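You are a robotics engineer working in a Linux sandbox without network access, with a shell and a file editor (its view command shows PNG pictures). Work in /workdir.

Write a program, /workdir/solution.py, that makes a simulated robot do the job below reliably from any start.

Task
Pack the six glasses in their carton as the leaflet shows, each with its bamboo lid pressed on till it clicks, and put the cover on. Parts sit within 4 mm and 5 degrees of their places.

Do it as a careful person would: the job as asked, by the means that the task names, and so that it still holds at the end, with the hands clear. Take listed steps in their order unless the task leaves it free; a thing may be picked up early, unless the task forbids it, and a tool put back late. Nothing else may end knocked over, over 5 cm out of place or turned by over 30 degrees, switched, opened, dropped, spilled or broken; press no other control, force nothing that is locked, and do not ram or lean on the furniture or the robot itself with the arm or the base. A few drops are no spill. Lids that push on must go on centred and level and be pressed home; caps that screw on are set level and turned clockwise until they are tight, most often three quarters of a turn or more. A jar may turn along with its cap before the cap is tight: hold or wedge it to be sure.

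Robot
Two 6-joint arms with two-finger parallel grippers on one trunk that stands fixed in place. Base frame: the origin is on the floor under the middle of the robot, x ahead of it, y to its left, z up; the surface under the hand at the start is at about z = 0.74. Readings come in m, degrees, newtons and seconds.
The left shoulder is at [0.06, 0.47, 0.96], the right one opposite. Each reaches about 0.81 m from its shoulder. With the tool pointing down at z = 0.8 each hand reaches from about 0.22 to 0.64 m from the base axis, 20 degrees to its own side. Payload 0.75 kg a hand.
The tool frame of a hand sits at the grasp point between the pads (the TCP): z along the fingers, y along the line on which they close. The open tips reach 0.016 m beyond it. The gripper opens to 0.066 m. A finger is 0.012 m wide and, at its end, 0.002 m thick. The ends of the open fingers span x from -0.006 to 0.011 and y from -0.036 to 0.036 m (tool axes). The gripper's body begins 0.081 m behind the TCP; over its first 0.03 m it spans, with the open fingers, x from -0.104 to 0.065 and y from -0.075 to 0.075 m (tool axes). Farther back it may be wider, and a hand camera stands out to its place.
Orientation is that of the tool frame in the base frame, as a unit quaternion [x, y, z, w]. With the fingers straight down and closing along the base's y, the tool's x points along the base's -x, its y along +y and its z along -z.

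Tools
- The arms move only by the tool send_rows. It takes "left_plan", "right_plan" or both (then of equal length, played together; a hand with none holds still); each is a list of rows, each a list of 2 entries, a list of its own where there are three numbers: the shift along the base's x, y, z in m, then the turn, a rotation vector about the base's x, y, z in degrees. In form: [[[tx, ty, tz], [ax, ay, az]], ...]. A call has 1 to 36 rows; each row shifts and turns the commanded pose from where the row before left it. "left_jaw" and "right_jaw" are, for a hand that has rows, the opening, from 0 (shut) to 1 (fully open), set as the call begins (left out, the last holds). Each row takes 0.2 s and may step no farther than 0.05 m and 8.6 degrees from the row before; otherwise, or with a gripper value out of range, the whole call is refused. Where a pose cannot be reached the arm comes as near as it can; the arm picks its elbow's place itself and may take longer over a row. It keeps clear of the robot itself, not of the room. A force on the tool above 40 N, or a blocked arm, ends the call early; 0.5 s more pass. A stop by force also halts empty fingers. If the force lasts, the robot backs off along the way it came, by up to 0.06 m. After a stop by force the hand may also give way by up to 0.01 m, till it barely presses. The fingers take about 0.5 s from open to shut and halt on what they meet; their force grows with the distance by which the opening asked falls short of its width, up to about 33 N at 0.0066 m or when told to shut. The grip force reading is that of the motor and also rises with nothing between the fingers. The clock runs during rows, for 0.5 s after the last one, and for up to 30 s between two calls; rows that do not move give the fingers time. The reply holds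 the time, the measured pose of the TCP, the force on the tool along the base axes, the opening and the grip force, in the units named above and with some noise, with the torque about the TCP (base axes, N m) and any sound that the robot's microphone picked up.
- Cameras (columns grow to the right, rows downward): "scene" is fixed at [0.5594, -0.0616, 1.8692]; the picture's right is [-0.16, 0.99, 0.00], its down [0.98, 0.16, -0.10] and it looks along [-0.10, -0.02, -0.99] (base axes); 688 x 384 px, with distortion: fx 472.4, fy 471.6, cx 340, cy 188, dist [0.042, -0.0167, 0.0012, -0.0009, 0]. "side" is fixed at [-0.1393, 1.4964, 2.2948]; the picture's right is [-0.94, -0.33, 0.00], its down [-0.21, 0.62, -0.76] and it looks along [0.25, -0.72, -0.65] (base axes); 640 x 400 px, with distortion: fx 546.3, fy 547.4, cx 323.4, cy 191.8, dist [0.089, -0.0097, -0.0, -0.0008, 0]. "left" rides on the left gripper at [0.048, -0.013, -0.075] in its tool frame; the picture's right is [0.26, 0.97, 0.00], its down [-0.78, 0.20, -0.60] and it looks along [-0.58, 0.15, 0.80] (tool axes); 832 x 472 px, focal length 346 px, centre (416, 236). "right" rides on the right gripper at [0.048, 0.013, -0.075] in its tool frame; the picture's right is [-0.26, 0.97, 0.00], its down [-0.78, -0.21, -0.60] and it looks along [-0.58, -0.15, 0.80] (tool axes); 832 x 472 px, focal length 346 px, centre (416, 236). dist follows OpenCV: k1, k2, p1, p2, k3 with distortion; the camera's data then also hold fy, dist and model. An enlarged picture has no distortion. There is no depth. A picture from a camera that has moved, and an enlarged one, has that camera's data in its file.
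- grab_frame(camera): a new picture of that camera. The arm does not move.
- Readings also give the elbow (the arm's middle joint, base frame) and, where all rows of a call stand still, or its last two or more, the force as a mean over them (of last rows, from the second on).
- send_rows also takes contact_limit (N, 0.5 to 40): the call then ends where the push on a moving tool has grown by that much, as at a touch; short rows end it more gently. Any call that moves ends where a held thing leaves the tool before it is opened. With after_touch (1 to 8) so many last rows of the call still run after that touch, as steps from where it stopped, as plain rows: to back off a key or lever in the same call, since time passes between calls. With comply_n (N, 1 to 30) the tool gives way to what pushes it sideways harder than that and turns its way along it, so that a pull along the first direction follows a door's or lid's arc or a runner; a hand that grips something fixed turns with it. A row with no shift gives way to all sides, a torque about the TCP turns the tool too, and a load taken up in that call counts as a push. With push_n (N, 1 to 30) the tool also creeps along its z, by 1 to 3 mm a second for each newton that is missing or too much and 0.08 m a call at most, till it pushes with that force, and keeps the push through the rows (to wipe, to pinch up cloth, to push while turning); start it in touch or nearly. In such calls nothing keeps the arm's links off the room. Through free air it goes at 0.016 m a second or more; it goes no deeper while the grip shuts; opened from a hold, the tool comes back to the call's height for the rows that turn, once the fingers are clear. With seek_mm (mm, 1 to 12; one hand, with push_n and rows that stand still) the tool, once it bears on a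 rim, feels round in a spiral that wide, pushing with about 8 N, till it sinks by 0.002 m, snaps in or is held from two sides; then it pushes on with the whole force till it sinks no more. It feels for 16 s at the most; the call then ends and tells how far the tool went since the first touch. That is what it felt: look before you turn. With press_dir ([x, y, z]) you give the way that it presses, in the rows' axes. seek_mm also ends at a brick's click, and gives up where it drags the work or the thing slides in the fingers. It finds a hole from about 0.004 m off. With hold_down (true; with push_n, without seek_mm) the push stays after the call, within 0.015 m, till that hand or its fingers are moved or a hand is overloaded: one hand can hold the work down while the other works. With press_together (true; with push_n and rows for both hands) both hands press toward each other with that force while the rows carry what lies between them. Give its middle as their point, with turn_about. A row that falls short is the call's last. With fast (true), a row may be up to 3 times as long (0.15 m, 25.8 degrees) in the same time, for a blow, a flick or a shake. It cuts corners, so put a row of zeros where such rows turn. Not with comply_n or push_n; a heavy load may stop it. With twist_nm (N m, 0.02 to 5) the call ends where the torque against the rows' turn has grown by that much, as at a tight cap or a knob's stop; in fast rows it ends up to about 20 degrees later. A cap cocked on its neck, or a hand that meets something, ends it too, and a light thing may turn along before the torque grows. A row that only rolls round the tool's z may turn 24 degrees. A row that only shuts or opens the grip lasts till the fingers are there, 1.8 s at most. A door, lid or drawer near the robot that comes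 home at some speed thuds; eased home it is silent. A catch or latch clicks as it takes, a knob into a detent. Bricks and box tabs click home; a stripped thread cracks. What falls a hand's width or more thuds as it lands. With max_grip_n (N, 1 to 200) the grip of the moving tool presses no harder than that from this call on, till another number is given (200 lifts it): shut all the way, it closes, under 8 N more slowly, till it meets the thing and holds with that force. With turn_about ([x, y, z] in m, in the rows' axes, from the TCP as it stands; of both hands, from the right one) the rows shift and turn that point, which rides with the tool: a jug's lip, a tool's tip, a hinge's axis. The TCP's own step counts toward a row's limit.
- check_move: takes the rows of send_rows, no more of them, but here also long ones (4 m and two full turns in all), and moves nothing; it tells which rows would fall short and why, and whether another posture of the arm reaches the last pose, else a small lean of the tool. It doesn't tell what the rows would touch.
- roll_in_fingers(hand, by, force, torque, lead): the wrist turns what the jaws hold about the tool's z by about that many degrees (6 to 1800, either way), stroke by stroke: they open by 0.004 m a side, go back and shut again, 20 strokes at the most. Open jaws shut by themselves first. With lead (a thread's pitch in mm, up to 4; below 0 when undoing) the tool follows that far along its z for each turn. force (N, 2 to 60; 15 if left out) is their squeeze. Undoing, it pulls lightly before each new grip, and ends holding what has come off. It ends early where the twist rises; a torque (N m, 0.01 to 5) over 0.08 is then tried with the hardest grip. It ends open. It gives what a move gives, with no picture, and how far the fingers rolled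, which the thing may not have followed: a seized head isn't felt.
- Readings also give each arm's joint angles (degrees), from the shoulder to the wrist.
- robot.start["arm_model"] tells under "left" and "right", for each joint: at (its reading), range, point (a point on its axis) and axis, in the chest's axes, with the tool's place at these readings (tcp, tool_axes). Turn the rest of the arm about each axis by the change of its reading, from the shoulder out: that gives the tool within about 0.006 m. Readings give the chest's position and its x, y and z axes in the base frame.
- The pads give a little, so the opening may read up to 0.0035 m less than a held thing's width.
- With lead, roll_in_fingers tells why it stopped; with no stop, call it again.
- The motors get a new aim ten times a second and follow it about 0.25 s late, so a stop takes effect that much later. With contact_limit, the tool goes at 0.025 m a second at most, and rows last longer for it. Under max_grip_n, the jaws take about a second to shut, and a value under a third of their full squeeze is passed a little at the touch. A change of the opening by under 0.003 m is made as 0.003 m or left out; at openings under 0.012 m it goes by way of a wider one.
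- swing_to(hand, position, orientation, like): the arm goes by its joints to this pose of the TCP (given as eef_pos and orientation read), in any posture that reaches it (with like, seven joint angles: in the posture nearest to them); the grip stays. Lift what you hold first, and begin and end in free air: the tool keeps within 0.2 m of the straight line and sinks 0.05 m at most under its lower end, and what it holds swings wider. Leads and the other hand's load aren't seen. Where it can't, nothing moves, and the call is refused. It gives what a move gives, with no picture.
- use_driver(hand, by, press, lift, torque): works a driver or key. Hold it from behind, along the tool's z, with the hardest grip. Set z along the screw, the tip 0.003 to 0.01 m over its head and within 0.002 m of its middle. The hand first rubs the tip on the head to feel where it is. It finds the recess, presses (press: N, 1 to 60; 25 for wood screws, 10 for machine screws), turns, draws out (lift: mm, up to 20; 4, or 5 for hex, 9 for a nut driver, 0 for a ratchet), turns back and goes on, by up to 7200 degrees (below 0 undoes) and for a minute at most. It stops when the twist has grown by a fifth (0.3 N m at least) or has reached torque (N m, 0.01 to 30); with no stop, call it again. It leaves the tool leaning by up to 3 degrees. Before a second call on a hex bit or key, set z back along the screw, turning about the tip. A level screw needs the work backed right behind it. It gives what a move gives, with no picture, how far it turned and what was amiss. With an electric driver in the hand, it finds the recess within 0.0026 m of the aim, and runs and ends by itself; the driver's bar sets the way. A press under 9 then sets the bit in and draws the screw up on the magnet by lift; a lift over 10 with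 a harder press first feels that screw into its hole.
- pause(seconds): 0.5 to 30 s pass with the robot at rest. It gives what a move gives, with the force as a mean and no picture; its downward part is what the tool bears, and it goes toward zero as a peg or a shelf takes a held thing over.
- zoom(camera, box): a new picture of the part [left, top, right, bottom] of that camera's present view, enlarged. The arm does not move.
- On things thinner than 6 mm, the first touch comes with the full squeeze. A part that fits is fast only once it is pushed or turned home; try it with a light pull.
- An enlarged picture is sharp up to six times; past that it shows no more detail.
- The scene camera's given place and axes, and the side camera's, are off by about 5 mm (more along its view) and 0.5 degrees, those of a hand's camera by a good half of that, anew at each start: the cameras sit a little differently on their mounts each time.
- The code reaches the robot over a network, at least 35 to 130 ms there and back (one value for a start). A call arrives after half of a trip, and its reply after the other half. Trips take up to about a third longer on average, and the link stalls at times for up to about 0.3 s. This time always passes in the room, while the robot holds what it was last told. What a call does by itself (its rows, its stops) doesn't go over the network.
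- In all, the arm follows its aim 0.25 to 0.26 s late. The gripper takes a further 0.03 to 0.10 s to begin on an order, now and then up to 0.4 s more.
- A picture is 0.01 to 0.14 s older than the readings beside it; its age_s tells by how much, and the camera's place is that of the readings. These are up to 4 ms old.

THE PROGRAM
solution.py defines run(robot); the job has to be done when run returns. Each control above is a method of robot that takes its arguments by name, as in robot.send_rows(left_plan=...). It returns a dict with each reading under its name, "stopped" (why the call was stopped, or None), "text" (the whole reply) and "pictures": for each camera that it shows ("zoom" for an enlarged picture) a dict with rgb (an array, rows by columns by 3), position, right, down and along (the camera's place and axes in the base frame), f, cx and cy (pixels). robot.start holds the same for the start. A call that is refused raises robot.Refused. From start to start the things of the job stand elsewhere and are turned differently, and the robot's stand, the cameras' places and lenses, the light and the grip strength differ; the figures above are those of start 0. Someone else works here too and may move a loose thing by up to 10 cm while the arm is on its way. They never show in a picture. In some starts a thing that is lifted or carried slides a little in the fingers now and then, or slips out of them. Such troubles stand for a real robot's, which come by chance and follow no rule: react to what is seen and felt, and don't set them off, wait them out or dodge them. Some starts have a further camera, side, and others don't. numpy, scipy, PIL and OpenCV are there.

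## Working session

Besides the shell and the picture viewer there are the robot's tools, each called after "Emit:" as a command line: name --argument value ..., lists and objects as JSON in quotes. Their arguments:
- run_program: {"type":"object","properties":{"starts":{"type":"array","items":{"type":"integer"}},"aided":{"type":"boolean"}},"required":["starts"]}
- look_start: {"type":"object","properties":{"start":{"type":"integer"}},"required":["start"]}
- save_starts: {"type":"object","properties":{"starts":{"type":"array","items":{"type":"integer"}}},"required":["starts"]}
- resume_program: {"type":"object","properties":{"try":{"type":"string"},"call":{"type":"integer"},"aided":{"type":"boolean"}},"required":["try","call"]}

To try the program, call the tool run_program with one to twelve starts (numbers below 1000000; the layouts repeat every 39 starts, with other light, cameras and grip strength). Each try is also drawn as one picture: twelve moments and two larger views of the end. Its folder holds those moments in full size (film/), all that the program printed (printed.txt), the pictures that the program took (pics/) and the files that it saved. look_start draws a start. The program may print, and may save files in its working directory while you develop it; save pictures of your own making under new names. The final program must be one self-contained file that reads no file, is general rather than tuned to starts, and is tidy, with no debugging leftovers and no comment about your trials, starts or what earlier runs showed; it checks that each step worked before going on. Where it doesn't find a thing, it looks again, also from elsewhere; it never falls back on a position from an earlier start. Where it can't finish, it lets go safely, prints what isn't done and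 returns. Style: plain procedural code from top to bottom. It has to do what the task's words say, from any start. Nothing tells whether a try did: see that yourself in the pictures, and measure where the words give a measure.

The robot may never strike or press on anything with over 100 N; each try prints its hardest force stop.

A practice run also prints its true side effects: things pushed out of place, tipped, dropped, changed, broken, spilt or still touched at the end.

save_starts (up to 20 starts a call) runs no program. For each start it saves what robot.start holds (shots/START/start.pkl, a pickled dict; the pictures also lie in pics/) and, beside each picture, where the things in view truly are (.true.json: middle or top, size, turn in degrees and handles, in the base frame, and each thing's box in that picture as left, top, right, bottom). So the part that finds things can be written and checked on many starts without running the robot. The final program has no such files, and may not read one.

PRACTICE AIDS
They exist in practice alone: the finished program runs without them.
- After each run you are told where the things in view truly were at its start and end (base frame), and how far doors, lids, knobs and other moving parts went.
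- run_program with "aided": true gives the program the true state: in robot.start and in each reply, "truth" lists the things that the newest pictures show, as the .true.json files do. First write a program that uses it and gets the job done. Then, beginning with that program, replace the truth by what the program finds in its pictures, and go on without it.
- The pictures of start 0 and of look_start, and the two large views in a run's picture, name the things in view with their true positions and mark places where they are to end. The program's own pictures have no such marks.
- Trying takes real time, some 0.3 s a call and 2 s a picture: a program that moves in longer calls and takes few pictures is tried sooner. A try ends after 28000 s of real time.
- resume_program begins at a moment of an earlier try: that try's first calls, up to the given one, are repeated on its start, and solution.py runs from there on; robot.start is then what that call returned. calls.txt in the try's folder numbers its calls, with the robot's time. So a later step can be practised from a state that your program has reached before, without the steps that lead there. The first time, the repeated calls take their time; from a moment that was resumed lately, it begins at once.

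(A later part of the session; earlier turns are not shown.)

```bash
cd /workdir; cat src/a_base.py src/b_shapes.py src/c_filter.py
```

```text
"""Packs the dividers, straws, brush and six lidded glasses into the carton and puts the cover on.

Every thing has an edge model. Each picture is fitted to these models, and one Kalman filter keeps the
poses of the things together with the errors of the cameras and of the arms' joint readings.
Lengths are in metres and angles in degrees, but for the models' measures, which are in millimetres.
"""
from contextlib import suppress
from functools import lru_cache
from itertools import product

import cv2
import numpy as np
from scipy.linalg import block_diag
from scipy.spatial import ConvexHull
from scipy.spatial.transform import Rotation

TABLE_Z = 0.740
TRAY_Z = 0.745
SIDE = {"left": 1, "right": -1}
OTHER = {"left": "right", "right": "left"}
MM = 0.001

STATE = {}      # the robot, its last readings and commands, the filter
THINGS = {}     # name -> kind, shape, parent frame, pose in that frame, place in the filter


class Unfinished(Exception):
    """The job cannot be carried on."""


class Mishap(Exception):
    """A step has gone wrong, but may be tried again."""


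# ---------------------------------------------------------------- poses

def turn(vector):
    """Rotation matrix of a rotation vector in radians."""
    return cv2.Rodrigues(np.asarray(vector, float))[0]


def turn_vector(matrix):
    return Rotation.from_matrix(matrix).as_rotvec()


def about_y(angle):
    return turn([0, np.radians(angle), 0])


def about_z(angle):
    return turn([0, 0, np.radians(angle)])


def pose(rotation=np.eye(3), position=(0, 0, 0)):
    result = np.eye(4)
    result[:3, :3] = rotation
    result[:3, 3] = position
    return result


def inverse(frame):
    return pose(frame[:3, :3].T, -frame[:3, :3].T @ frame[:3, 3])


def apply(frame, points):
    return np.asarray(points) @ frame[:3, :3].T + frame[:3, 3]


def raised(frame, height):
    return pose(frame[:3, :3], frame[:3, 3] + [0, 0, height])


def heading(vector):
    return np.degrees(np.arctan2(vector[1], vector[0]))


def lean(frame):
    """Angle between a frame's z axis and the vertical."""
    return np.degrees(np.arccos(np.clip(frame[2, 2], -1, 1)))


def apart(a, b):
    """Distance and angle between two poses."""
    return (np.linalg.norm(a[:3, 3] - b[:3, 3]),
            np.degrees(np.linalg.norm(turn_vector(a[:3, :3].T @ b[:3, :3]))))


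def tool_pose(position, yaw=0.0, tilt=0.0):
    """Fingers down, then tilted toward the heading yaw; they close across that heading."""
    return pose(about_z(yaw) @ about_y(-tilt) @ np.diag([-1.0, 1.0, -1.0]), position)


# ---------------------------------------------------------------- arm kinematics

UPPER_ARM = np.array([0.06, 0.0, 0.3])
FOREARM = 0.3
HAND = 0.2
PAD = np.array([3, 0, 9.5]) * MM        # the middle of the pads in the tool frame
STIFFNESS = np.array([1.2, 3.6, 4.6, 1.25, 2.3, 0.2])      # of the joints, in N m per degree


def shoulder(hand):
    return np.array([0.06, 0.47 * SIDE[hand], 0.96])


def chain(hand, joints):
    """Tool pose, and a point and the direction of each of the six axes."""
    sign = -SIDE[hand]
    waist = about_z(sign * joints[0])
    upper = waist @ about_y(joints[1])
    fore = upper @ about_y(joints[2])
    rolled = fore @ about_z(sign * joints[3])
    bent = rolled @ about_y(joints[4])
    start = shoulder(hand)
    elbow = start + upper @ UPPER_ARM
    wrist = elbow + FOREARM * fore[:, 2]
    tool = pose(bent @ about_z(sign * joints[5]), wrist + HAND * bent[:, 2])
    axes = [sign * waist[:, 2], waist[:, 1], upper[:, 1], sign * fore[:, 2], rolled[:, 1], sign * bent[:, 2]]
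    return tool, np.array([start, start, elbow, wrist, wrist, wrist]), np.array(axes)


def joints_for(hand, tool):
    """Joint angles with the elbow up; out of reach, the arm is stretched toward the pose."""
    sign = -SIDE[hand]
    wrist = tool[:3, 3] - HAND * tool[:3, 2] - shoulder(hand)
    upper, slant = np.linalg.norm(UPPER_ARM), np.arctan2(UPPER_ARM[0], UPPER_ARM[2])
    bend = np.arccos(np.clip((wrist @ wrist - upper ** 2 - FOREARM ** 2) / (2 * upper * FOREARM), -1, 1))
    lift = (np.arctan2(np.hypot(wrist[0], wrist[1]), wrist[2])
            - np.arctan2(FOREARM * np.sin(bend), upper + FOREARM * np.cos(bend)))
    rest = (about_z(heading(wrist)) @ about_y(np.degrees(lift + bend))).T @ tool[:3, :3]
    return np.degrees([sign * np.arctan2(wrist[1], wrist[0]), lift - slant, bend + slant,
                       sign * np.arctan2(rest[1, 2], rest[0, 2]), np.arccos(np.clip(rest[2, 2], -1, 1)),
                       sign * np.arctan2(rest[2, 1], -rest[2, 0])])


# ---------------------------------------------------------------- models of the things

CARD = (175, 140, 100)
CARD_IN_SHADE = (85, 68, 48)
GREEN_CARD = (75, 135, 105)
TABLE_GREEN = (85, 125, 105)
BLUE = (52, 85, 150)
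WHITE = (215, 215, 220)
ORANGE = (230, 105, 55)
BAMBOO = (195, 180, 110)
BLACK = (30, 30, 33)
FLOOR_GREY = (52, 54, 54)


def solid(corners, colour, sharp=True):
    """A convex body with sample points on its edges. Only sharp bodies are matched with pictures."""
    corners = np.array(corners, float) * MM
    hull = ConvexHull(corners)
    samples = []
    for face, (triangle, neighbours) in enumerate(zip(hull.simplices, hull.neighbors)):
        for k, other in enumerate(neighbours):
            normal_a, normal_b = hull.equations[face, :3], hull.equations[other, :3]
            if other > face and normal_a @ normal_b < 0.99999:
                a, b = corners[np.delete(triangle, k)]
                length = np.linalg.norm(b - a)
                count = int(np.clip(length / (2.5 * MM), 1, 80))
                points = a + np.outer(np.arange(count) + 0.5, b - a) / count
                samples.append(np.c_[points, np.tile(np.r_[(b - a) / length, normal_a, normal_b], (count, 1))])
    centre = (corners.min(0) + corners.max(0)) / 2
    return dict(planes=np.unique(hull.equations.round(7), axis=0), samples=np.vstack(samples), corners=corners,
                centre=centre, radius=np.linalg.norm(corners - centre, axis=1).max(),
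                colour=colour, sharp=sharp)


def block(xs, ys, zs, colour, sharp=True):
    return solid([(x, y, z) for x in xs for y in ys for z in zs], colour, sharp)


def plate(outline, colour):
    return solid([(x, y, z) for x, z in outline for y in (-1.5, 1.5)], colour)


def lathed(profile, colour, sharp=True):
    angles = np.radians(np.arange(0, 360, 7.5 if profile[0][0] > 15 else 10))
    return solid([(r * np.cos(a), r * np.sin(a), z) for r, z in profile for a in angles], colour, sharp)


def walls(inner_x, inner_y, thickness, height, colour):
    x, y = inner_x + thickness, inner_y + thickness
    return ([block((s * inner_x, s * x), (-y, y), (0, height), colour) for s in (1, -1)]
            + [block((-x, x), (s * inner_y, s * y), (0, height), colour) for s in (1, -1)])


def shape_of(solids):
    sharp = [s["samples"] for s in solids if s["sharp"]]
    corners = np.vstack([s["corners"] for s in solids])
    return dict(solids=solids, edges=np.vstack(sharp) if sharp else np.zeros((0, 12)), corners=corners,
                points=np.vstack([corners] + [s["samples"][::2, :3] for s in solids]),
                radius=np.linalg.norm(corners, axis=1).max())


def carton_solids():
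    ribs = [block((s * 93, s * 89), (y, y + 3), (3, 55), CARD, False) for s in (1, -1) for y in (-18.5, -11.5)]
    ribs += [block((x + d, x + d + 3), (-75, -71), (3, 30), CARD, False) for x in (31.5, -31.5) for d in (-5, 2)]
    return (walls(93, 75, 3, 78, CARD) + walls(93, 75, 7.5, 55, CARD) + ribs
            + [block((-95, 95), (48, 51), (0, 78), CARD), block((64, 67), (49, 77), (0, 78), CARD),
               block((-95, 95), (-77, 77), (0, 4), CARD_IN_SHADE, False)])


def long_divider_solids():
    solids = [plate([(x * s, z) for x, z in ((90, 0), (92, 2), (92, 40)) for s in (1, -1)], CARD),
              plate([(x * s, z) for x, z in ((29.3, 30), (29.3, 76), (25.5, 80)) for s in (1, -1)], CARD)]
    return solids + [plate([(s * x, z) for x, z in ((33.7, 30), (33.7, 76), (37.5, 80), (90, 80), (92, 78), (92, 30))],
                           CARD) for s in (1, -1)]


def short_divider_solids():
    solids = [plate([(x * s, z) for x, z in ((60.5, 40), (60.5, 78), (58.5, 80)) for s in (1, -1)], CARD)]
    return solids + [plate([(s * x, z) for x, z in ((2.2, 50), (2.2, 4), (6, 0), (58.5, 0), (60.5, 2), (60.5, 50))],
                           CARD) for s in (1, -1)]


def cover_solids():
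    return ([block((-100.5, 100.5), (-82.5, 82.5), (0, 76), CARD), block((-45, 45), (-8, 8), (94, 102.5), WHITE, False)]
            + [block((s * 35, s * 45), (-8, 8), (74, 96), WHITE, False) for s in (1, -1)])


def glass_shape():
    """Glass has no colour; what shows of it is its outline and the ring of its rim."""
    shape = shape_of([lathed([(26, 0), (28, 2), (28, 99), (26.5, 103), (26.5, 112)], None)])
    a = np.radians(np.arange(0, 360, 3))
    ring = np.c_[GLASS_RIM[0] * np.cos(a), GLASS_RIM[0] * np.sin(a), GLASS_RIM[1] + 0 * a] * MM
    up, out = np.tile([0, 0, 1], (len(a), 1)), np.c_[np.cos(a), np.sin(a), 0 * a]
    outline = shape["edges"][(shape["edges"][:, 2] > 3 * MM) & (shape["edges"][:, 2] < 98 * MM)]
    shape["edges"] = np.vstack([np.c_[ring, np.cross(up, out), up, out], outline])
    return shape


def fallen_glass_shape():
    """On its side, the mouth toward x, what shows of a glass is the outline of its body, its neck and its rim."""
    def laid(profile):
        return solid(apply(LAID, lathed(profile, None)["corners"]) / MM, None)

    def bend(r, z, radius, angles):
        return [(r + radius * np.cos(a), z + radius * np.sin(a)) for a in np.radians(angles)]

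    parts = (bend(24.5, 3.5, 3.5, range(-90, 1, 18)) + [(28, 96), (25.6, 104)], [(25.6, 104), (25.6, 109.5)],
             bend(*GLASS_RIM, 1.15, range(-90, 91, 20)))
    edges = np.vstack([laid(part)["samples"] for part in parts])
    return dict(shape_of([laid([(28, 0), (28, 112)])]), edges=edges[(edges[:, 6:9] * edges[:, 9:]).sum(1) > 0.9])


def straw_box_shape():
    """Its dark foot does not show against its shadow."""
    shape = shape_of([block((-76, 76), (-10, 10), (0, 100), GREEN_CARD)])
    shape["edges"] = shape["edges"][shape["edges"][:, 2] > 20 * MM]
    return shape


FINGER = [(-1.6, 0, 15.5), (8, 0, 15.5), (-1.2, 2.4, 15.5), (8, 2.4, 15.5),
          (-21.2, 5.3, -40), (19.5, 5.3, -40), (-17, 25.5, -40), (19.5, 25.5, -40)]


@lru_cache(maxsize=None)
def gripper_shape(opening):
    """The hand in its tool frame; the opening is in millimetres."""
    solids = [block((-18, 20), (-75, 75), (-111, -81), BLACK, False),
              block((-25, 25), (-25, 25), (-215, -105), BLACK, False),
              block((-104, -20), (-28, 28), (-155, -92), BLACK, False),
              block((20, 66), (-32, 32), (-112, -74), BLACK, False)]
    for s in (1, -1):
        solids.append(solid([(x, s * (y + opening / 2), z) for x, y, z in FINGER], BLACK))
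        solids.append(solid([(x, s * (y + opening / 2), z) for y in (5, 28) for x, z in
                             ((-23, -38), (22, -38), (33, -56), (33, -82), (-30, -82), (-30, -58))], BLACK, False))
    return shape_of(solids)


def room_shape(table_edge):
    """The table from its near edge on, and the beam that carries the arms."""
    return shape_of([block((table_edge, 1100), (-900, 900), (700, 740), TABLE_GREEN, False),
                     block((-80, 185), (-600, 600), (760, 835), FLOOR_GREY, False)])


GLASS_RIM = (25.5, 111.0)
LAID = pose(about_y(90), (-0.056, 0, 0.028))        # a glass in the frame of a fallen glass

# shape; height of the top face; colour weights that set this face off; turn after which it looks the same; number
KINDS = {
    "tray": dict(shape=shape_of(walls(171, 151, 4, 15, BLUE) + [block((-173, 173), (-153, 153), (0, 5), BLUE, False)]),
                 period=180, count=2),
    "leaflet": dict(shape=shape_of([solid([(x, y + d, z) for x in (-210, 210) for y, z in ((-74, 0), (74, 257))
                                           for d in (0, 3)], WHITE)]),
                    period=360, count=1),
    "carton": dict(shape=shape_of(carton_solids()), top=78, tint=(1, 0, 0), period=360, count=1),
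    "cover": dict(shape=shape_of(cover_solids()), top=76, tint=(1, 0, 0), period=180, count=1),
    "long divider": dict(shape=shape_of(long_divider_solids()), top=80, tint=(1, 0, 0), period=180, count=1),
    "short divider": dict(shape=shape_of(short_divider_solids()), top=80, tint=(1, 0, 0), period=180, count=2),
    "straw box": dict(shape=straw_box_shape(), top=100, tint=(-1, 1.8, 0), period=180, count=1),
    "brush tube": dict(shape=shape_of([lathed([(10.5, 0), (10.5, 100)], ORANGE),
                                       lathed([(10.8, 98), (10.8, 110.8), (9.6, 112)], WHITE)]),
                       top=112, tint=(1, 0, 0), period=0, count=1),
    "glass": dict(shape=glass_shape(), top=GLASS_RIM[1], tint=(1, 1, 1), period=0, count=6),
    "fallen glass": dict(shape=fallen_glass_shape(), top=28, period=360, count=0),
    "lid": dict(shape=shape_of([lathed([(27.5, 9), (27.5, 16.6), (27.1, 17)], BAMBOO),
                                lathed([(24, 0), (24, 10)], FLOOR_GREY, False),
                                lathed([(4.5, 16), (4.5, 17.05)], BLACK, False)]),
                top=17, tint=(1, 0, -1), period=0, count=6),
}
SCENERY = ("tray", "leaflet")      # these are only roughly modelled, and never moved


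def names_of(kind):
    count = KINDS[kind]["count"]
    return [kind] if count == 1 else [f"{kind} {number + 1}" for number in range(count)]


# ---------------------------------------------------------------- the filter

def spread(shift, angle):
    """Six standard deviations from millimetres and degrees, each one number or three."""
    return np.r_[np.broadcast_to(shift, 3) * MM, np.radians(np.broadcast_to(angle, 3))]


def new_slot(sigma):
    """Adds six errors to the filter and returns their place in it."""
    size = len(STATE["mean"])
    STATE["mean"] = np.r_[STATE["mean"], np.zeros(6)]
    STATE["cov"] = np.pad(STATE["cov"], (0, 6))
    slot = slice(size, size + 6)
    STATE["cov"][slot, slot] = np.diag(sigma ** 2)
    return slot


def forget(slot, sigma, keep=0.0):
    """Lets errors fade to the share keep, and makes up for the rest with fresh doubt."""
    STATE["mean"][slot] *= keep
    STATE["cov"][slot, :] *= keep
    STATE["cov"][:, slot] *= keep
    STATE["cov"][slot, slot] += (1 - keep ** 2) * np.diag(sigma ** 2)


def add_thing(name, kind, base, sigma, parent=None):
    slot = THINGS[name]["slot"] if name in THINGS else new_slot(sigma)
    forget(slot, sigma)
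    THINGS[name] = dict(kind=kind, shape=KINDS[kind]["shape"] if kind in KINDS else None,
                        parent=parent, base=base, slot=slot, known=True)


def offset(slot):
    error = STATE["mean"][slot]
    return pose(turn(error[3:]), error[:3])


def true_joints(hand):
    return STATE["joints"][hand] + np.degrees(STATE["mean"][STATE["joint slot"][hand]])


def place(name):
    """The best estimate of a thing's pose in the base frame."""
    thing = THINGS[name]
    if name in SIDE:
        return chain(name, true_joints(name))[0] @ offset(thing["slot"])
    local = thing["base"] @ offset(thing["slot"])
    return place(thing["parent"]) @ local if thing["parent"] else local


def frame_twists(frame, point):
    """How a point shifts and turns, in base axes, with small errors in the axes of a frame."""
    axes = frame[:3, :3]
    return np.block([[axes, np.cross(axes.T, point - frame[:3, 3]).T], [np.zeros((3, 3)), axes]])


def twists(name, point):
    """How a point that rides with a thing shifts and turns with each error in the filter."""
    if name is None:
        return np.zeros((6, len(STATE["mean"])))
    result = twists(THINGS[name]["parent"], point)
    result[:, THINGS[name]["slot"]] = frame_twists(place(name), point)
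    if name in SIDE:
        _, pivots, axes = chain(name, true_joints(name))
        result[:, STATE["joint slot"][name]] = np.c_[np.cross(axes, point - pivots), axes].T
    return result


def doubt(name, shift):
    """Allows that a thing has moved by about so many millimetres, in the ways that it is free to."""
    thing = THINGS[name]
    spin = 0.7 if name in SIDE or KINDS[thing["kind"]]["period"] else 0.001
    if name in SIDE:
        ways = np.diag(spread(1, 0.3))
    elif thing["parent"] in SIDE:
        origin, rock = thing["base"][:3, 3], 0.2 + 10 * STATE["reply"][thing["parent"] + "_width"]
        ways = (frame_twists(thing["base"], origin).T @ frame_twists(pose(position=PAD), origin)
                * spread((1, 0.15, 1), (rock, 0.7, 0.12)))
    elif thing["kind"] == "fallen glass":       # one end may lie on something
        ways = np.diag(spread((1, 1, 0.25), (0.001, 0.4, spin)))
    elif thing["parent"] is None or thing["kind"] == "glass":
        ways = np.diag(spread((1, 1, 0.01), (0.005, 0.005, spin)))
    else:
        ways = np.diag(spread(1, (0.7, 0.7, spin)))
    STATE["cov"][thing["slot"], thing["slot"]] += shift ** 2 * ways @ ways.T


def reset(name, frame, parent, shift, kind=None):
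    """Drops what was known of a thing: it is at this pose in the frame of parent, give or take the shift."""
    add_thing(name, kind or THINGS[name]["kind"], frame, spread(0.15, (0.1, 0.1, 0.1)), parent)
    doubt(name, shift)


def take_readings(reply):
    """Notes where the arms are read to be. What the joint offsets leave unexplained fades as they move."""
    STATE["reply"] = reply
    for hand in SIDE:
        read = pose(Rotation.from_quat(reply[hand + "_orientation"]).as_matrix(), reply[hand + "_eef_pos"])
        joints = joints_for(hand, read)
        travel = np.abs(joints - STATE["joints"].get(hand, joints)).max()
        forget(THINGS[hand]["slot"], spread(0.4, 0.15), np.exp(-travel / 20))
        slot = STATE["joint slot"][hand]
        STATE["cov"][slot, slot] += np.eye(6) * np.radians(0.004) ** 2 * travel
        STATE["read"][hand], STATE["joints"][hand] = read, joints
        THINGS[hand]["shape"] = gripper_shape(round(reply[hand + "_width"] / MM * 2) / 2)


def camera_pose(picture):
    axes = np.array([picture["right"], picture["down"], picture["along"]]).T
    return pose(Rotation.from_matrix(axes).as_matrix(), picture["position"])


def start_filter(robot):
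    STATE.clear()
    THINGS.clear()
    STATE.update(robot=robot, mean=np.zeros(0), cov=np.zeros((0, 0)), joints={}, read={}, lens={}, holders=[],
                 random=np.random.default_rng(0))
    STATE["jitter"] = new_slot(spread(1, 1))
    STATE["joint slot"] = {hand: new_slot(np.radians([0.7, 0.8, 0.8, 2.2, 1.5, 2.2])) for hand in SIDE}
    for hand in SIDE:
        add_thing(hand, "hand", None, spread(0.4, 0.15))
    take_readings(robot.start)
    add_thing("room", "room", np.eye(4), spread(0.01, 0.001))
    THINGS["room"]["shape"] = room_shape(200)
    for kind in KINDS:
        for name in names_of(kind):
            add_thing(name, kind, np.eye(4), spread(1, 1))
            THINGS[name]["known"] = False
    for camera, picture in robot.start["pictures"].items():
        STATE["lens"][camera] = picture
        if camera in SIDE:
            mount = inverse(STATE["read"][camera]) @ camera_pose(picture)
            add_thing(camera + " camera", "camera", mount, spread((2.2, 2.2, 4), 0.22), camera)
        else:
            add_thing(camera + " camera", "camera", camera_pose(picture), spread((5, 5, 10), 0.5))


def saved_filter():
    return STATE["mean"].copy(), STATE["cov"].copy()


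def restore_filter(saved):
    STATE["mean"], STATE["cov"] = saved[0].copy(), saved[1].copy()
```

```bash
cd /workdir; cat src/d_vision.py src/f_motion.py
```

```text
# ---------------------------------------------------------------- fitting a model to a picture

OUTLINE_WEIGHT = 0.8        # the most that a match on the faint outline of a glass counts for


def project(picture, camera, points):
    local = apply(inverse(camera), points)
    depth = np.maximum(local[:, 2:], 0.005)
    return local[:, :2] / depth * picture["f"] + [picture["cx"] - 0.5, picture["cy"] - 0.5]


def rays_through(picture, camera, pixels):
    rays = np.c_[(pixels - [picture["cx"] - 0.5, picture["cy"] - 0.5]) / picture["f"], np.ones(len(pixels))]
    return rays @ camera[:3, :3].T / np.linalg.norm(rays, axis=1, keepdims=True)


def sample(picture, pixels):
    """Log colours at pixels; their differences do not depend on exposure or colour cast."""
    if "log" not in picture:
        picture["log"] = np.log(cv2.GaussianBlur(picture["rgb"].astype(np.float32), (0, 0), 0.6) + 12)
    pixels = np.clip(pixels, -10, 10000).astype(np.float32)
    return cv2.remap(picture["log"], pixels[..., 0], pixels[..., 1], cv2.INTER_LINEAR, borderMode=cv2.BORDER_REPLICATE)


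@lru_cache(maxsize=64)
def arm_shape(hand, joints):
    _, pivots, axes = chain(hand, joints)
    links = []
    for a, b, across, half in ((pivots[1], pivots[2], axes[1], 0.045), (pivots[2], pivots[3], axes[2], 0.035)):
        over = np.cross(across, b - a) / np.linalg.norm(b - a)
        links.append(solid([(end + half * (i * across + j * over)) / MM
                            for end in (a, b) for i in (1, -1) for j in (1, -1)], BLACK, False))
    return shape_of(links)


def bodies(ignore=()):
    """Pose and solid of every part of every known thing and of the arms."""
    result = []
    for name, thing in THINGS.items():
        if thing["shape"] and thing["known"] and name not in ignore:
            frame = place(name)
            result += [(frame, s) for s in thing["shape"]["solids"]]
            if name in SIDE:
                result += [(np.eye(4), s) for s in arm_shape(name, tuple(true_joints(name).round()))["solids"]]
    return result


def cast(eye, rays, ignore):
    """Distance to the first body on each ray, and the log colour expected there in light from above."""
    depth, opaque = np.full((2, len(rays)), 9.0)
    colour = np.tile(np.array(FLOOR_GREY, float), (len(rays), 1))
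    for frame, body in bodies(ignore):
        toward = apply(frame, body["centre"]) - eye
        cone = toward @ toward - body["radius"] ** 2
        near = np.flatnonzero(rays @ toward > (np.sqrt(cone) if cone > 0 else -9))
        if len(near) == 0:
            continue
        normals = body["planes"][:, :3] @ frame[:3, :3].T
        slope = rays[near] @ normals.T + 1e-12
        reach = (normals @ (frame[:3, 3] - eye) - body["planes"][:, 3]) / slope
        entries = np.where(slope < 0, reach, -9)
        entry = entries.max(1)
        hit = (entry > 0) & (entry < np.where(slope > 0, reach, 9).min(1)) & (entry < opaque[near])
        depth[near[hit]] = np.minimum(depth[near[hit]], entry[hit])
        if body["colour"] is not None:
            opaque[near[hit]] = entry[hit]
            light = 0.45 + 0.55 * np.maximum(normals[entries[hit].argmax(1), 2], 0)
            colour[near[hit]] = np.outer(light, body["colour"])
    return depth, np.log(colour + 12)


def expected_edges(name, picture):
    """The edge samples of a thing that should show in a picture.

    Each has a point, a pixel, a normal (a pixel long, or more where pixels are finer than the model),
    the colour step across it (zero where that is uncertain) and, on a glass's rim, the rim's half width.
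    """
    frame, camera = place(name) @ offset(STATE["jitter"]), place(picture["camera"])
    eye, kind = camera[:3, 3], THINGS[name]["kind"]
    is_glass = kind in ("glass", "fallen glass")
    edges = THINGS[name]["shape"]["edges"]
    view = apply(inverse(frame), eye) - edges[:, :3]
    front_a, front_b = (view * edges[:, 6:9]).sum(1) > 0, (view * edges[:, 9:]).sum(1) > 0
    crease = (edges[:, 6:9] * edges[:, 9:]).sum(1) < 0.9
    printed = np.zeros(len(edges), bool)
    if name == "straw box":
        printed = (edges[:, 1] * view[:, 1] > 0) & (np.abs(view[:, 1]) < 0.2 * np.linalg.norm(view, axis=1))
    edges = edges[np.where(crease, front_a | front_b, front_a != front_b) & ~printed]
    pixels = project(picture, camera, apply(frame, edges[:, :3]))
    edges = edges[((pixels > 3) & (pixels < np.array(picture["rgb"].shape[1::-1]) - 4)).all(1)]
    edges = edges[::len(edges) // 700 + 1]
    points = apply(frame, edges[:, :3])
    pixels = project(picture, camera, points)
    along, outward = (project(picture, camera, points + 1e-5 * way @ frame[:3, :3].T) - pixels
                      for way in (edges[:, 3:6], edges[:, 9:]))
    normals = along[:, ::-1] * [-1, 1] / (np.linalg.norm(along, axis=1, keepdims=True) + 1e-12)
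    normals[(normals * outward).sum(1) < 0] *= -1
    probes = np.vstack([pixels, pixels + 1.5 * normals, pixels - 1.5 * normals])
    depth, colour = cast(eye, rays_through(picture, camera, probes), [name] * is_glass)
    depth, colour = depth.reshape(3, -1), colour.reshape(3, -1, 3)
    distance = np.linalg.norm(points - eye, axis=1)
    steps = colour[1] - colour[2]
    steps[is_glass | (np.linalg.norm(steps, axis=1) < 0.4)] = 0
    per_mm = picture["f"] * MM / ((points - eye) @ camera[:3, 2])
    unit = np.maximum(1, per_mm * (0.5 if is_glass else 0.3))
    rim = 1.15 * per_mm / unit * (is_glass & (edges[:, 2] > 105 * MM))
    shows = (depth[0] > distance - 0.7 * MM) & (depth.min(0) > distance - 15 * MM)
    sure = (rim > 0) | steps.any(1) | (kind == "fallen glass")
    return dict(points=points[shows], pixels=pixels[shows], normals=(normals * unit[:, None])[shows],
                steps=steps[shows], rim=rim[shows], sure=sure[shows], glass=is_glass)


def seen_edges(picture, edges, reach):
    """Offsets along the normals, and weights, of the best matches in the picture for each edge sample."""
    offsets = np.arange(-reach - 1, reach + 2)
    normals, steps, rim = edges["normals"][:, None], edges["steps"], edges["rim"][:, None]

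    def profile(shift):
        lines = edges["pixels"][:, None] + (offsets + shift)[..., None] * normals
        return sum(sample(picture, lines + k * normals[..., ::-1] * [1, -1]) for k in (-1.3, 0, 1.3)) / 3

    after, before = profile(rim + 1), profile(-rim - 1)
    shade = 0.65 * (steps.std(1, keepdims=True) > 0.2)      # where the hue changes, brightness counts for less
    steps = steps - shade * steps.mean(1, keepdims=True)
    found = after - before - shade[:, None] * (after - before).mean(2, keepdims=True)
    size, change = np.linalg.norm(steps, axis=1)[:, None] + 1e-9, np.linalg.norm(found, axis=2) + 1e-9
    signal = np.where(size > 0.1, np.einsum("ijk,ik->ij", found, steps) / size, change)
    weight = np.where(size > 0.1, np.minimum((signal - 0.06) / (0.15 * size), (signal / change - 0.3) / 0.4),
                      np.minimum((signal - 0.08) / 0.25, 0.5))
    if edges["glass"]:
        ridge = np.mean([np.minimum(np.linalg.norm(inner - after, axis=2), np.linalg.norm(inner - before, axis=2))
                         for inner in (profile(k * rim) for k in (-0.55, 0, 0.55))], axis=0) - 0.3 * change
        outermost = change - np.maximum(*[np.linalg.norm(profile(rim + k) - after, axis=2) for k in (2.5, 4.5)])
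        signal = np.where(rim > 0, ridge, change)
        weight = np.where(rim > 0, (ridge - 0.06) / 0.15, np.minimum(outermost / 0.15, OUTLINE_WEIGHT))
    left, centre, right = signal[:, :-2], signal[:, 1:-1], signal[:, 2:]
    weight = np.clip(weight[:, 1:-1], 0, 1) * ((centre >= left) & (centre > right))
    where = offsets[1:-1] + 0.5 * (left - right) / np.minimum(left - 2 * centre + right, -1e-6)
    best = np.argsort(-weight * (1 + centre), axis=1)[:, :min(2 + reach // 4, 8)]
    return np.take_along_axis(where, best, 1), np.take_along_axis(weight, best, 1)


def align(slopes, where, weight, centre, cov, blur, tries, worth):
    """The small motion that best lays the edges on their matches, annealed from many starting guesses."""
    firmness, size = np.linalg.inv(cov), len(centre)
    share = min(1.0, worth / len(slopes))
    guesses = np.zeros((tries, size))
    guesses[1:] = centre + 1.3 * STATE["random"].standard_normal((tries - 1, size)) @ np.linalg.cholesky(cov).T
    products = (slopes[:, :, None] * slopes[:, None]).reshape(len(slopes), -1)
    while True:
        for _ in range(2):
            near = weight * np.exp(-0.5 * ((where - (guesses @ slopes.T)[:, :, None]) / blur) ** 2)
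            total = near.sum(2)
            trust = share / blur ** 2 / (total + 0.15)
            information = ((trust * total) @ products).reshape(-1, size, size)
            pull = (trust * (near * where).sum(2)) @ slopes + firmness @ centre
            guesses = np.linalg.solve(information + firmness, pull[..., None])[..., 0]
        surprise = np.einsum("ij,jk,ik->i", guesses - centre, firmness, guesses - centre)
        order = np.argsort(surprise / 2 - share * np.log(total + 0.15).sum(1))
        if blur <= 0.6:
            return guesses[order[0]], information[order[0]], surprise[order[0]]
        guesses = guesses[order[:len(order) // 2 + 1]]
        blur = max(0.6, 0.65 * blur)


def sensitivity(name, picture, edges):
    """How the filter's errors move a thing against a camera, and how that motion shifts the edge samples."""
    camera, points, normals = place(picture["camera"]), edges["points"], edges["normals"]
    pivot = points.mean(0)
    relative = twists(name, pivot) - twists(picture["camera"], pivot)
    relative[:, STATE["jitter"]] = frame_twists(place(name), pivot)
    shifts = np.array([((project(picture, camera, points + 1e-6 * axis) - edges["pixels"]) * normals).sum(1)
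                       for axis in np.eye(3)]).T / (1e-6 * (normals ** 2).sum(1, keepdims=True))
    return relative, np.c_[shifts, np.cross(points - pivot, shifts)]


def fit(name, pictures, least=0.55, near=False):
    """Fits a thing to pictures of one moment and, if the share least of its edges match, corrects the filter.

    Returns that share, or None where too little of the thing is in view. With near, the edges are
    only sought close to where they are expected.
    """
    forget(STATE["jitter"], spread(0.15, 0.1))
    prior, cov = STATE["mean"].copy(), STATE["cov"]
    for stage in (1 if near else 0, 1, 2):
        views = [(picture, expected_edges(name, picture)) for picture in pictures]
        views = [(picture, edges) for picture, edges in views if edges["sure"].sum() >= 16]
        if not views:
            STATE["mean"] = prior
            return None
        relative, slopes = zip(*[sensitivity(name, *view) for view in views])
        relative, slopes = np.vstack(relative), block_diag(*slopes)
        relative_cov = relative @ cov @ relative.T
        doubt_px = np.sqrt(np.percentile(((slopes @ relative_cov) * slopes).sum(1), 90))
        reach = int(min(3.5 * doubt_px + 4, (70, 8, 4)[stage]))
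        where, weight = map(np.vstack, zip(*[seen_edges(*view, reach) for view in views]))
        centre = relative @ (prior - STATE["mean"])
        tries = int(np.clip(8 * doubt_px, 1, 120)) if stage == 0 else 1
        blur = np.clip(doubt_px / 2, 1.2, (6, 2, 1.2)[stage])
        some = slice(None, None, 1 + (len(slopes) * tries) // 20000)
        worth = 1 if THINGS[name]["kind"] in SCENERY else 60 * len(views)
        motion, information, surprise = align(slopes[some], where[some], weight[some], centre, relative_cov,
                                              blur, tries, worth)
        gain = cov @ relative.T @ np.linalg.inv(relative_cov)
        STATE["mean"] = prior + gain @ (motion - centre)
    matches = (weight * (np.abs(where - (slopes @ motion)[:, None]) < 1.2)).max(1)
    sure = np.concatenate([edges["sure"] for _, edges in views])
    share, STATE["evidence"] = matches[sure].mean(), (matches.sum(), len(matches))
    if THINGS[name]["kind"] == "glass" and (~sure).sum() >= 20:       # from the side, its outline shows best
        share = max(share, 0.5 * share + 0.6 * matches[~sure].mean())
    elif THINGS[name]["kind"] == "fallen glass":
        share /= OUTLINE_WEIGHT
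    STATE["last fit"] = (sure.sum(), len(sure), share, matches.mean(), surprise, doubt_px)  # DEV
    if surprise > 40:
        share, STATE["evidence"] = 0.0, (0, len(matches))
    if share < least:
        STATE["mean"] = prior
        return share
    remaining = np.linalg.inv(np.linalg.inv(relative_cov) + information)
    STATE["cov"] = cov - gain @ (relative_cov - remaining) @ gain.T
    STATE["cov"] = (STATE["cov"] + STATE["cov"].T) / 2
    STATE["mean"][STATE["jitter"]] = 0
    return share


def follow(name, pictures, least=0.55):
    """Like fit, but takes the thing as shifted where that explains the pictures clearly better."""
    before = saved_filter()
    share = fit(name, pictures, least)
    for shift, enough in ((4, 0.88), (14, 0.6)):
        if share is None or share > enough:
            break
        best, evidence = saved_filter(), STATE["evidence"]
        restore_filter(before)
        doubt(name, shift)
        shifted = fit(name, pictures, max(least, share + 0.05)) or 0
        matched, count = STATE["evidence"]
        if shifted >= max(least, share + 0.05) and matched > evidence[0] * count / evidence[1] + 0.04 * count + 6:
            trace("   shifted", name, shift, "%.2f > %.2f" % (shifted, share), np.round([*evidence, matched, count]))  # DEV
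            share = shifted
        else:
            restore_filter(best)
            STATE["evidence"] = evidence
    return share


# ---------------------------------------------------------------- moving the arms

def call(control, **arguments):
    """Uses one of the robot's controls, and notes what was heard and where the arms have got to."""
    try:
        reply = getattr(STATE["robot"], control)(**arguments)
    except STATE["robot"].Refused as refusal:
        STATE["command"] = dict.fromkeys(SIDE)
        raise Mishap(str(refusal))
    STATE["clicks"] += any(sound in str(reply.get("heard")) for sound in ("snap", "click"))
    if control in ("send_rows", "swing_to"):
        take_readings(reply)
        note("call", control, arguments, reply)  # DEV
    return reply


def start_servo():
    """Per joint: how far the command has to lead for the arm's weight, and by how much more to beat friction."""
    STATE.update(command=dict.fromkeys(SIDE), clicks=0, failures=0)
    STATE["lead"] = {hand: np.array([[0, -1.1, -0.3, 0, 0, 0], [0.12, 0.85, 0.28, 0.13, 0.18, 0.2]]).T for hand in SIDE}
    STATE["lead cov"] = {hand: np.tile(np.diag([0.3, 0.08]) ** 2, (6, 1, 1)) for hand in SIDE}


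def read_joints_for(hand, tool):
    """What the joints will read when the tool truly is at this pose."""
    return (joints_for(hand, tool @ inverse(offset(THINGS[hand]["slot"])))
            - np.degrees(STATE["mean"][STATE["joint slot"][hand]]))


def anchor(hand):
    """Rows count from the last commanded pose, so this sets that pose to where the arm is."""
    tool = pulled_in(hand, chain(hand, STATE["joints"][hand] + STATE["lead"][hand][:, 0])[0])
    call("swing_to", hand=hand, position=tool[:3, 3].tolist(), like=np.insert(joints_for(hand, tool), 2, 0).tolist(),
         orientation=Rotation.from_matrix(tool[:3, :3]).as_quat().tolist())
    STATE["command"][hand] = tool


def play(hand, commands):
    """Commands one set of joint angles after the other."""
    if STATE["command"][hand] is None:
        anchor(hand)
    rows, last = [], STATE["command"][hand]
    for joints in commands:
        goal = chain(hand, joints)[0]
        distance, angle = apart(last, goal)
        count = int(max(distance / 0.048, angle / 8.4)) + 1
        rows += count * [[((goal[:3, 3] - last[:3, 3]) / count).tolist(),
                          (np.degrees(turn_vector(goal[:3, :3] @ last[:3, :3].T)) / count).tolist()]]
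        last = goal
    STATE["command"][hand] = last
    for first in range(0, len(rows), 36):
        stopped = call("send_rows", **{hand + "_plan": rows[first:first + 36]})["stopped"]
        if stopped:
            STATE["command"] = dict.fromkeys(SIDE)
            trace("STOPPED", hand, stopped)  # DEV
            raise Mishap(stopped)


def learn_lead(hand, direction, shortfall):
    scatter = (0.07, 0.13, 0.25, 0.11, 0.22, 0.13)
    for joint in np.flatnonzero(np.abs(direction) > 0.9):
        cov, row = STATE["lead cov"][hand][joint], np.array([1, direction[joint]])
        gain = cov @ row / (row @ cov @ row + scatter[joint] ** 2)
        STATE["lead"][hand][joint] += gain * np.clip(shortfall[joint], -1, 1)
        cov += np.diag([0.02, 0.01]) ** 2 - np.outer(gain, row @ cov)
    STATE["lead"][hand][:, 1] = np.maximum(STATE["lead"][hand][:, 1], 0.03)


def resistance(hand):
    """The upward force on a hand, as the motors feel it."""
    return STATE["reply"][hand + "_contact_force"][2]


def move(hand, poses, push=0.0, point=None):
    """Goes through the poses, leading each joint by its friction, and ends with the joints at rest.

    Where nothing holds the hand up, what is left of the way corrects the leads.
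    With push, the command runs on by as much as it takes to press straight down at the point with that force.
    """
    path = np.array([STATE["joints"][hand]] + [read_joints_for(hand, tool) for tool in poses])
    if push:
        _, pivots, axes = chain(hand, true_joints(hand))
        torque = np.cross(axes, point - pivots) @ [0, 0, -push]
        path = np.vstack([path, path[-1] + np.outer(eased(2 + int(push / 4)), torque / STIFFNESS)])
    directions = np.tanh(np.diff(path, axis=0) / 0.025)
    weight, friction = STATE["lead"][hand].T
    commands = list(path[1:] + weight + friction * directions)
    commands = [path[0] + weight + friction * directions[0]] * (len(poses) > 1) + commands
    STATE["lead cov"][hand][:, 0, 0] += (np.array([0.1, 1, 0.6, 0.2, 0.3, 0.1]) * apart(place(hand), poses[-1])[0]) ** 2
    play(hand, commands + [commands[-1]] * 2 + [path[-1] + weight])
    note("move", hand, path[0], path[-1], directions[-1], STATE["lead"][hand].copy(), STATE["joints"][hand], push,  # DEV
         held_by(hand), STATE["reply"][hand + "_contact_force"])  # DEV
    if apart(place(hand), poses[-1])[0] > 0.03 or apart(place(hand), poses[-1])[1] > 10:
        STATE["command"][hand] = None
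        raise Mishap(f"the {hand} hand has not got to where it was sent")
    if not push and resistance(hand) < 1.8:
        learn_lead(hand, directions[-1], path[-1] - STATE["joints"][hand])


def eased(count):
    steps = np.arange(1, count + 1) / count
    return 0.5 * steps + 0.25 * (1 - np.cos(np.pi * steps))


def line(start, goal, step=0.012):
    """Poses on the straight way from start to goal, about a step apart."""
    distance, angle = apart(start, goal)
    spin = turn_vector(goal[:3, :3] @ start[:3, :3].T)
    return [pose(turn(share * spin) @ start[:3, :3], start[:3, 3] + share * (goal[:3, 3] - start[:3, 3]))
            for share in eased(int(max(distance / step, angle / (250 * step))) + 1)]


def arc(hand, start, goal, step=0.028):
    """Poses from start to goal, swinging round the shoulder and turning the way that the wrist can."""
    ends = []
    for tool in (start, goal):
        arm, yaw = tool[:3, 3] - shoulder(hand), heading(tool[:3, 1]) - 90
        ends.append(np.r_[heading(arm), np.hypot(arm[0], arm[1]), arm[2], (yaw - heading(arm) + 180) % 360 - 180,
                          turn_vector(about_z(-yaw) @ tool[:3, :3] @ tool_pose((0, 0, 0))[:3, :3].T)])
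    change = ends[1] - ends[0]
    length = max(apart(start, goal)[0] / step, (abs(change[0] + change[3]) + 57 * abs(change[5])) / (200 * step))
    return [pose(about_z(c[0] + c[3]) @ turn(c[4:]) @ tool_pose((0, 0, 0))[:3, :3],
                 shoulder(hand) + about_z(c[0]) @ [c[1], 0, c[2]])
            for c in ends[0] + np.outer(eased(int(length) + 1), change)]


def glide(hand, goal, step=0.008, **options):
    move(hand, line(place(hand), goal, step), **options)


def set_jaw(hand, opening, force=200):
    """Opens or shuts the fingers and returns the width at which they end."""
    if STATE["command"][hand] is None:
        anchor(hand)
    jaw = float(np.clip(opening / 0.066, 0, 1))
    call("send_rows", **{hand + "_plan": [[[0, 0, 0], [0, 0, 0]]], hand + "_jaw": jaw}, max_grip_n=force)
    return STATE["reply"][hand + "_width"]
```

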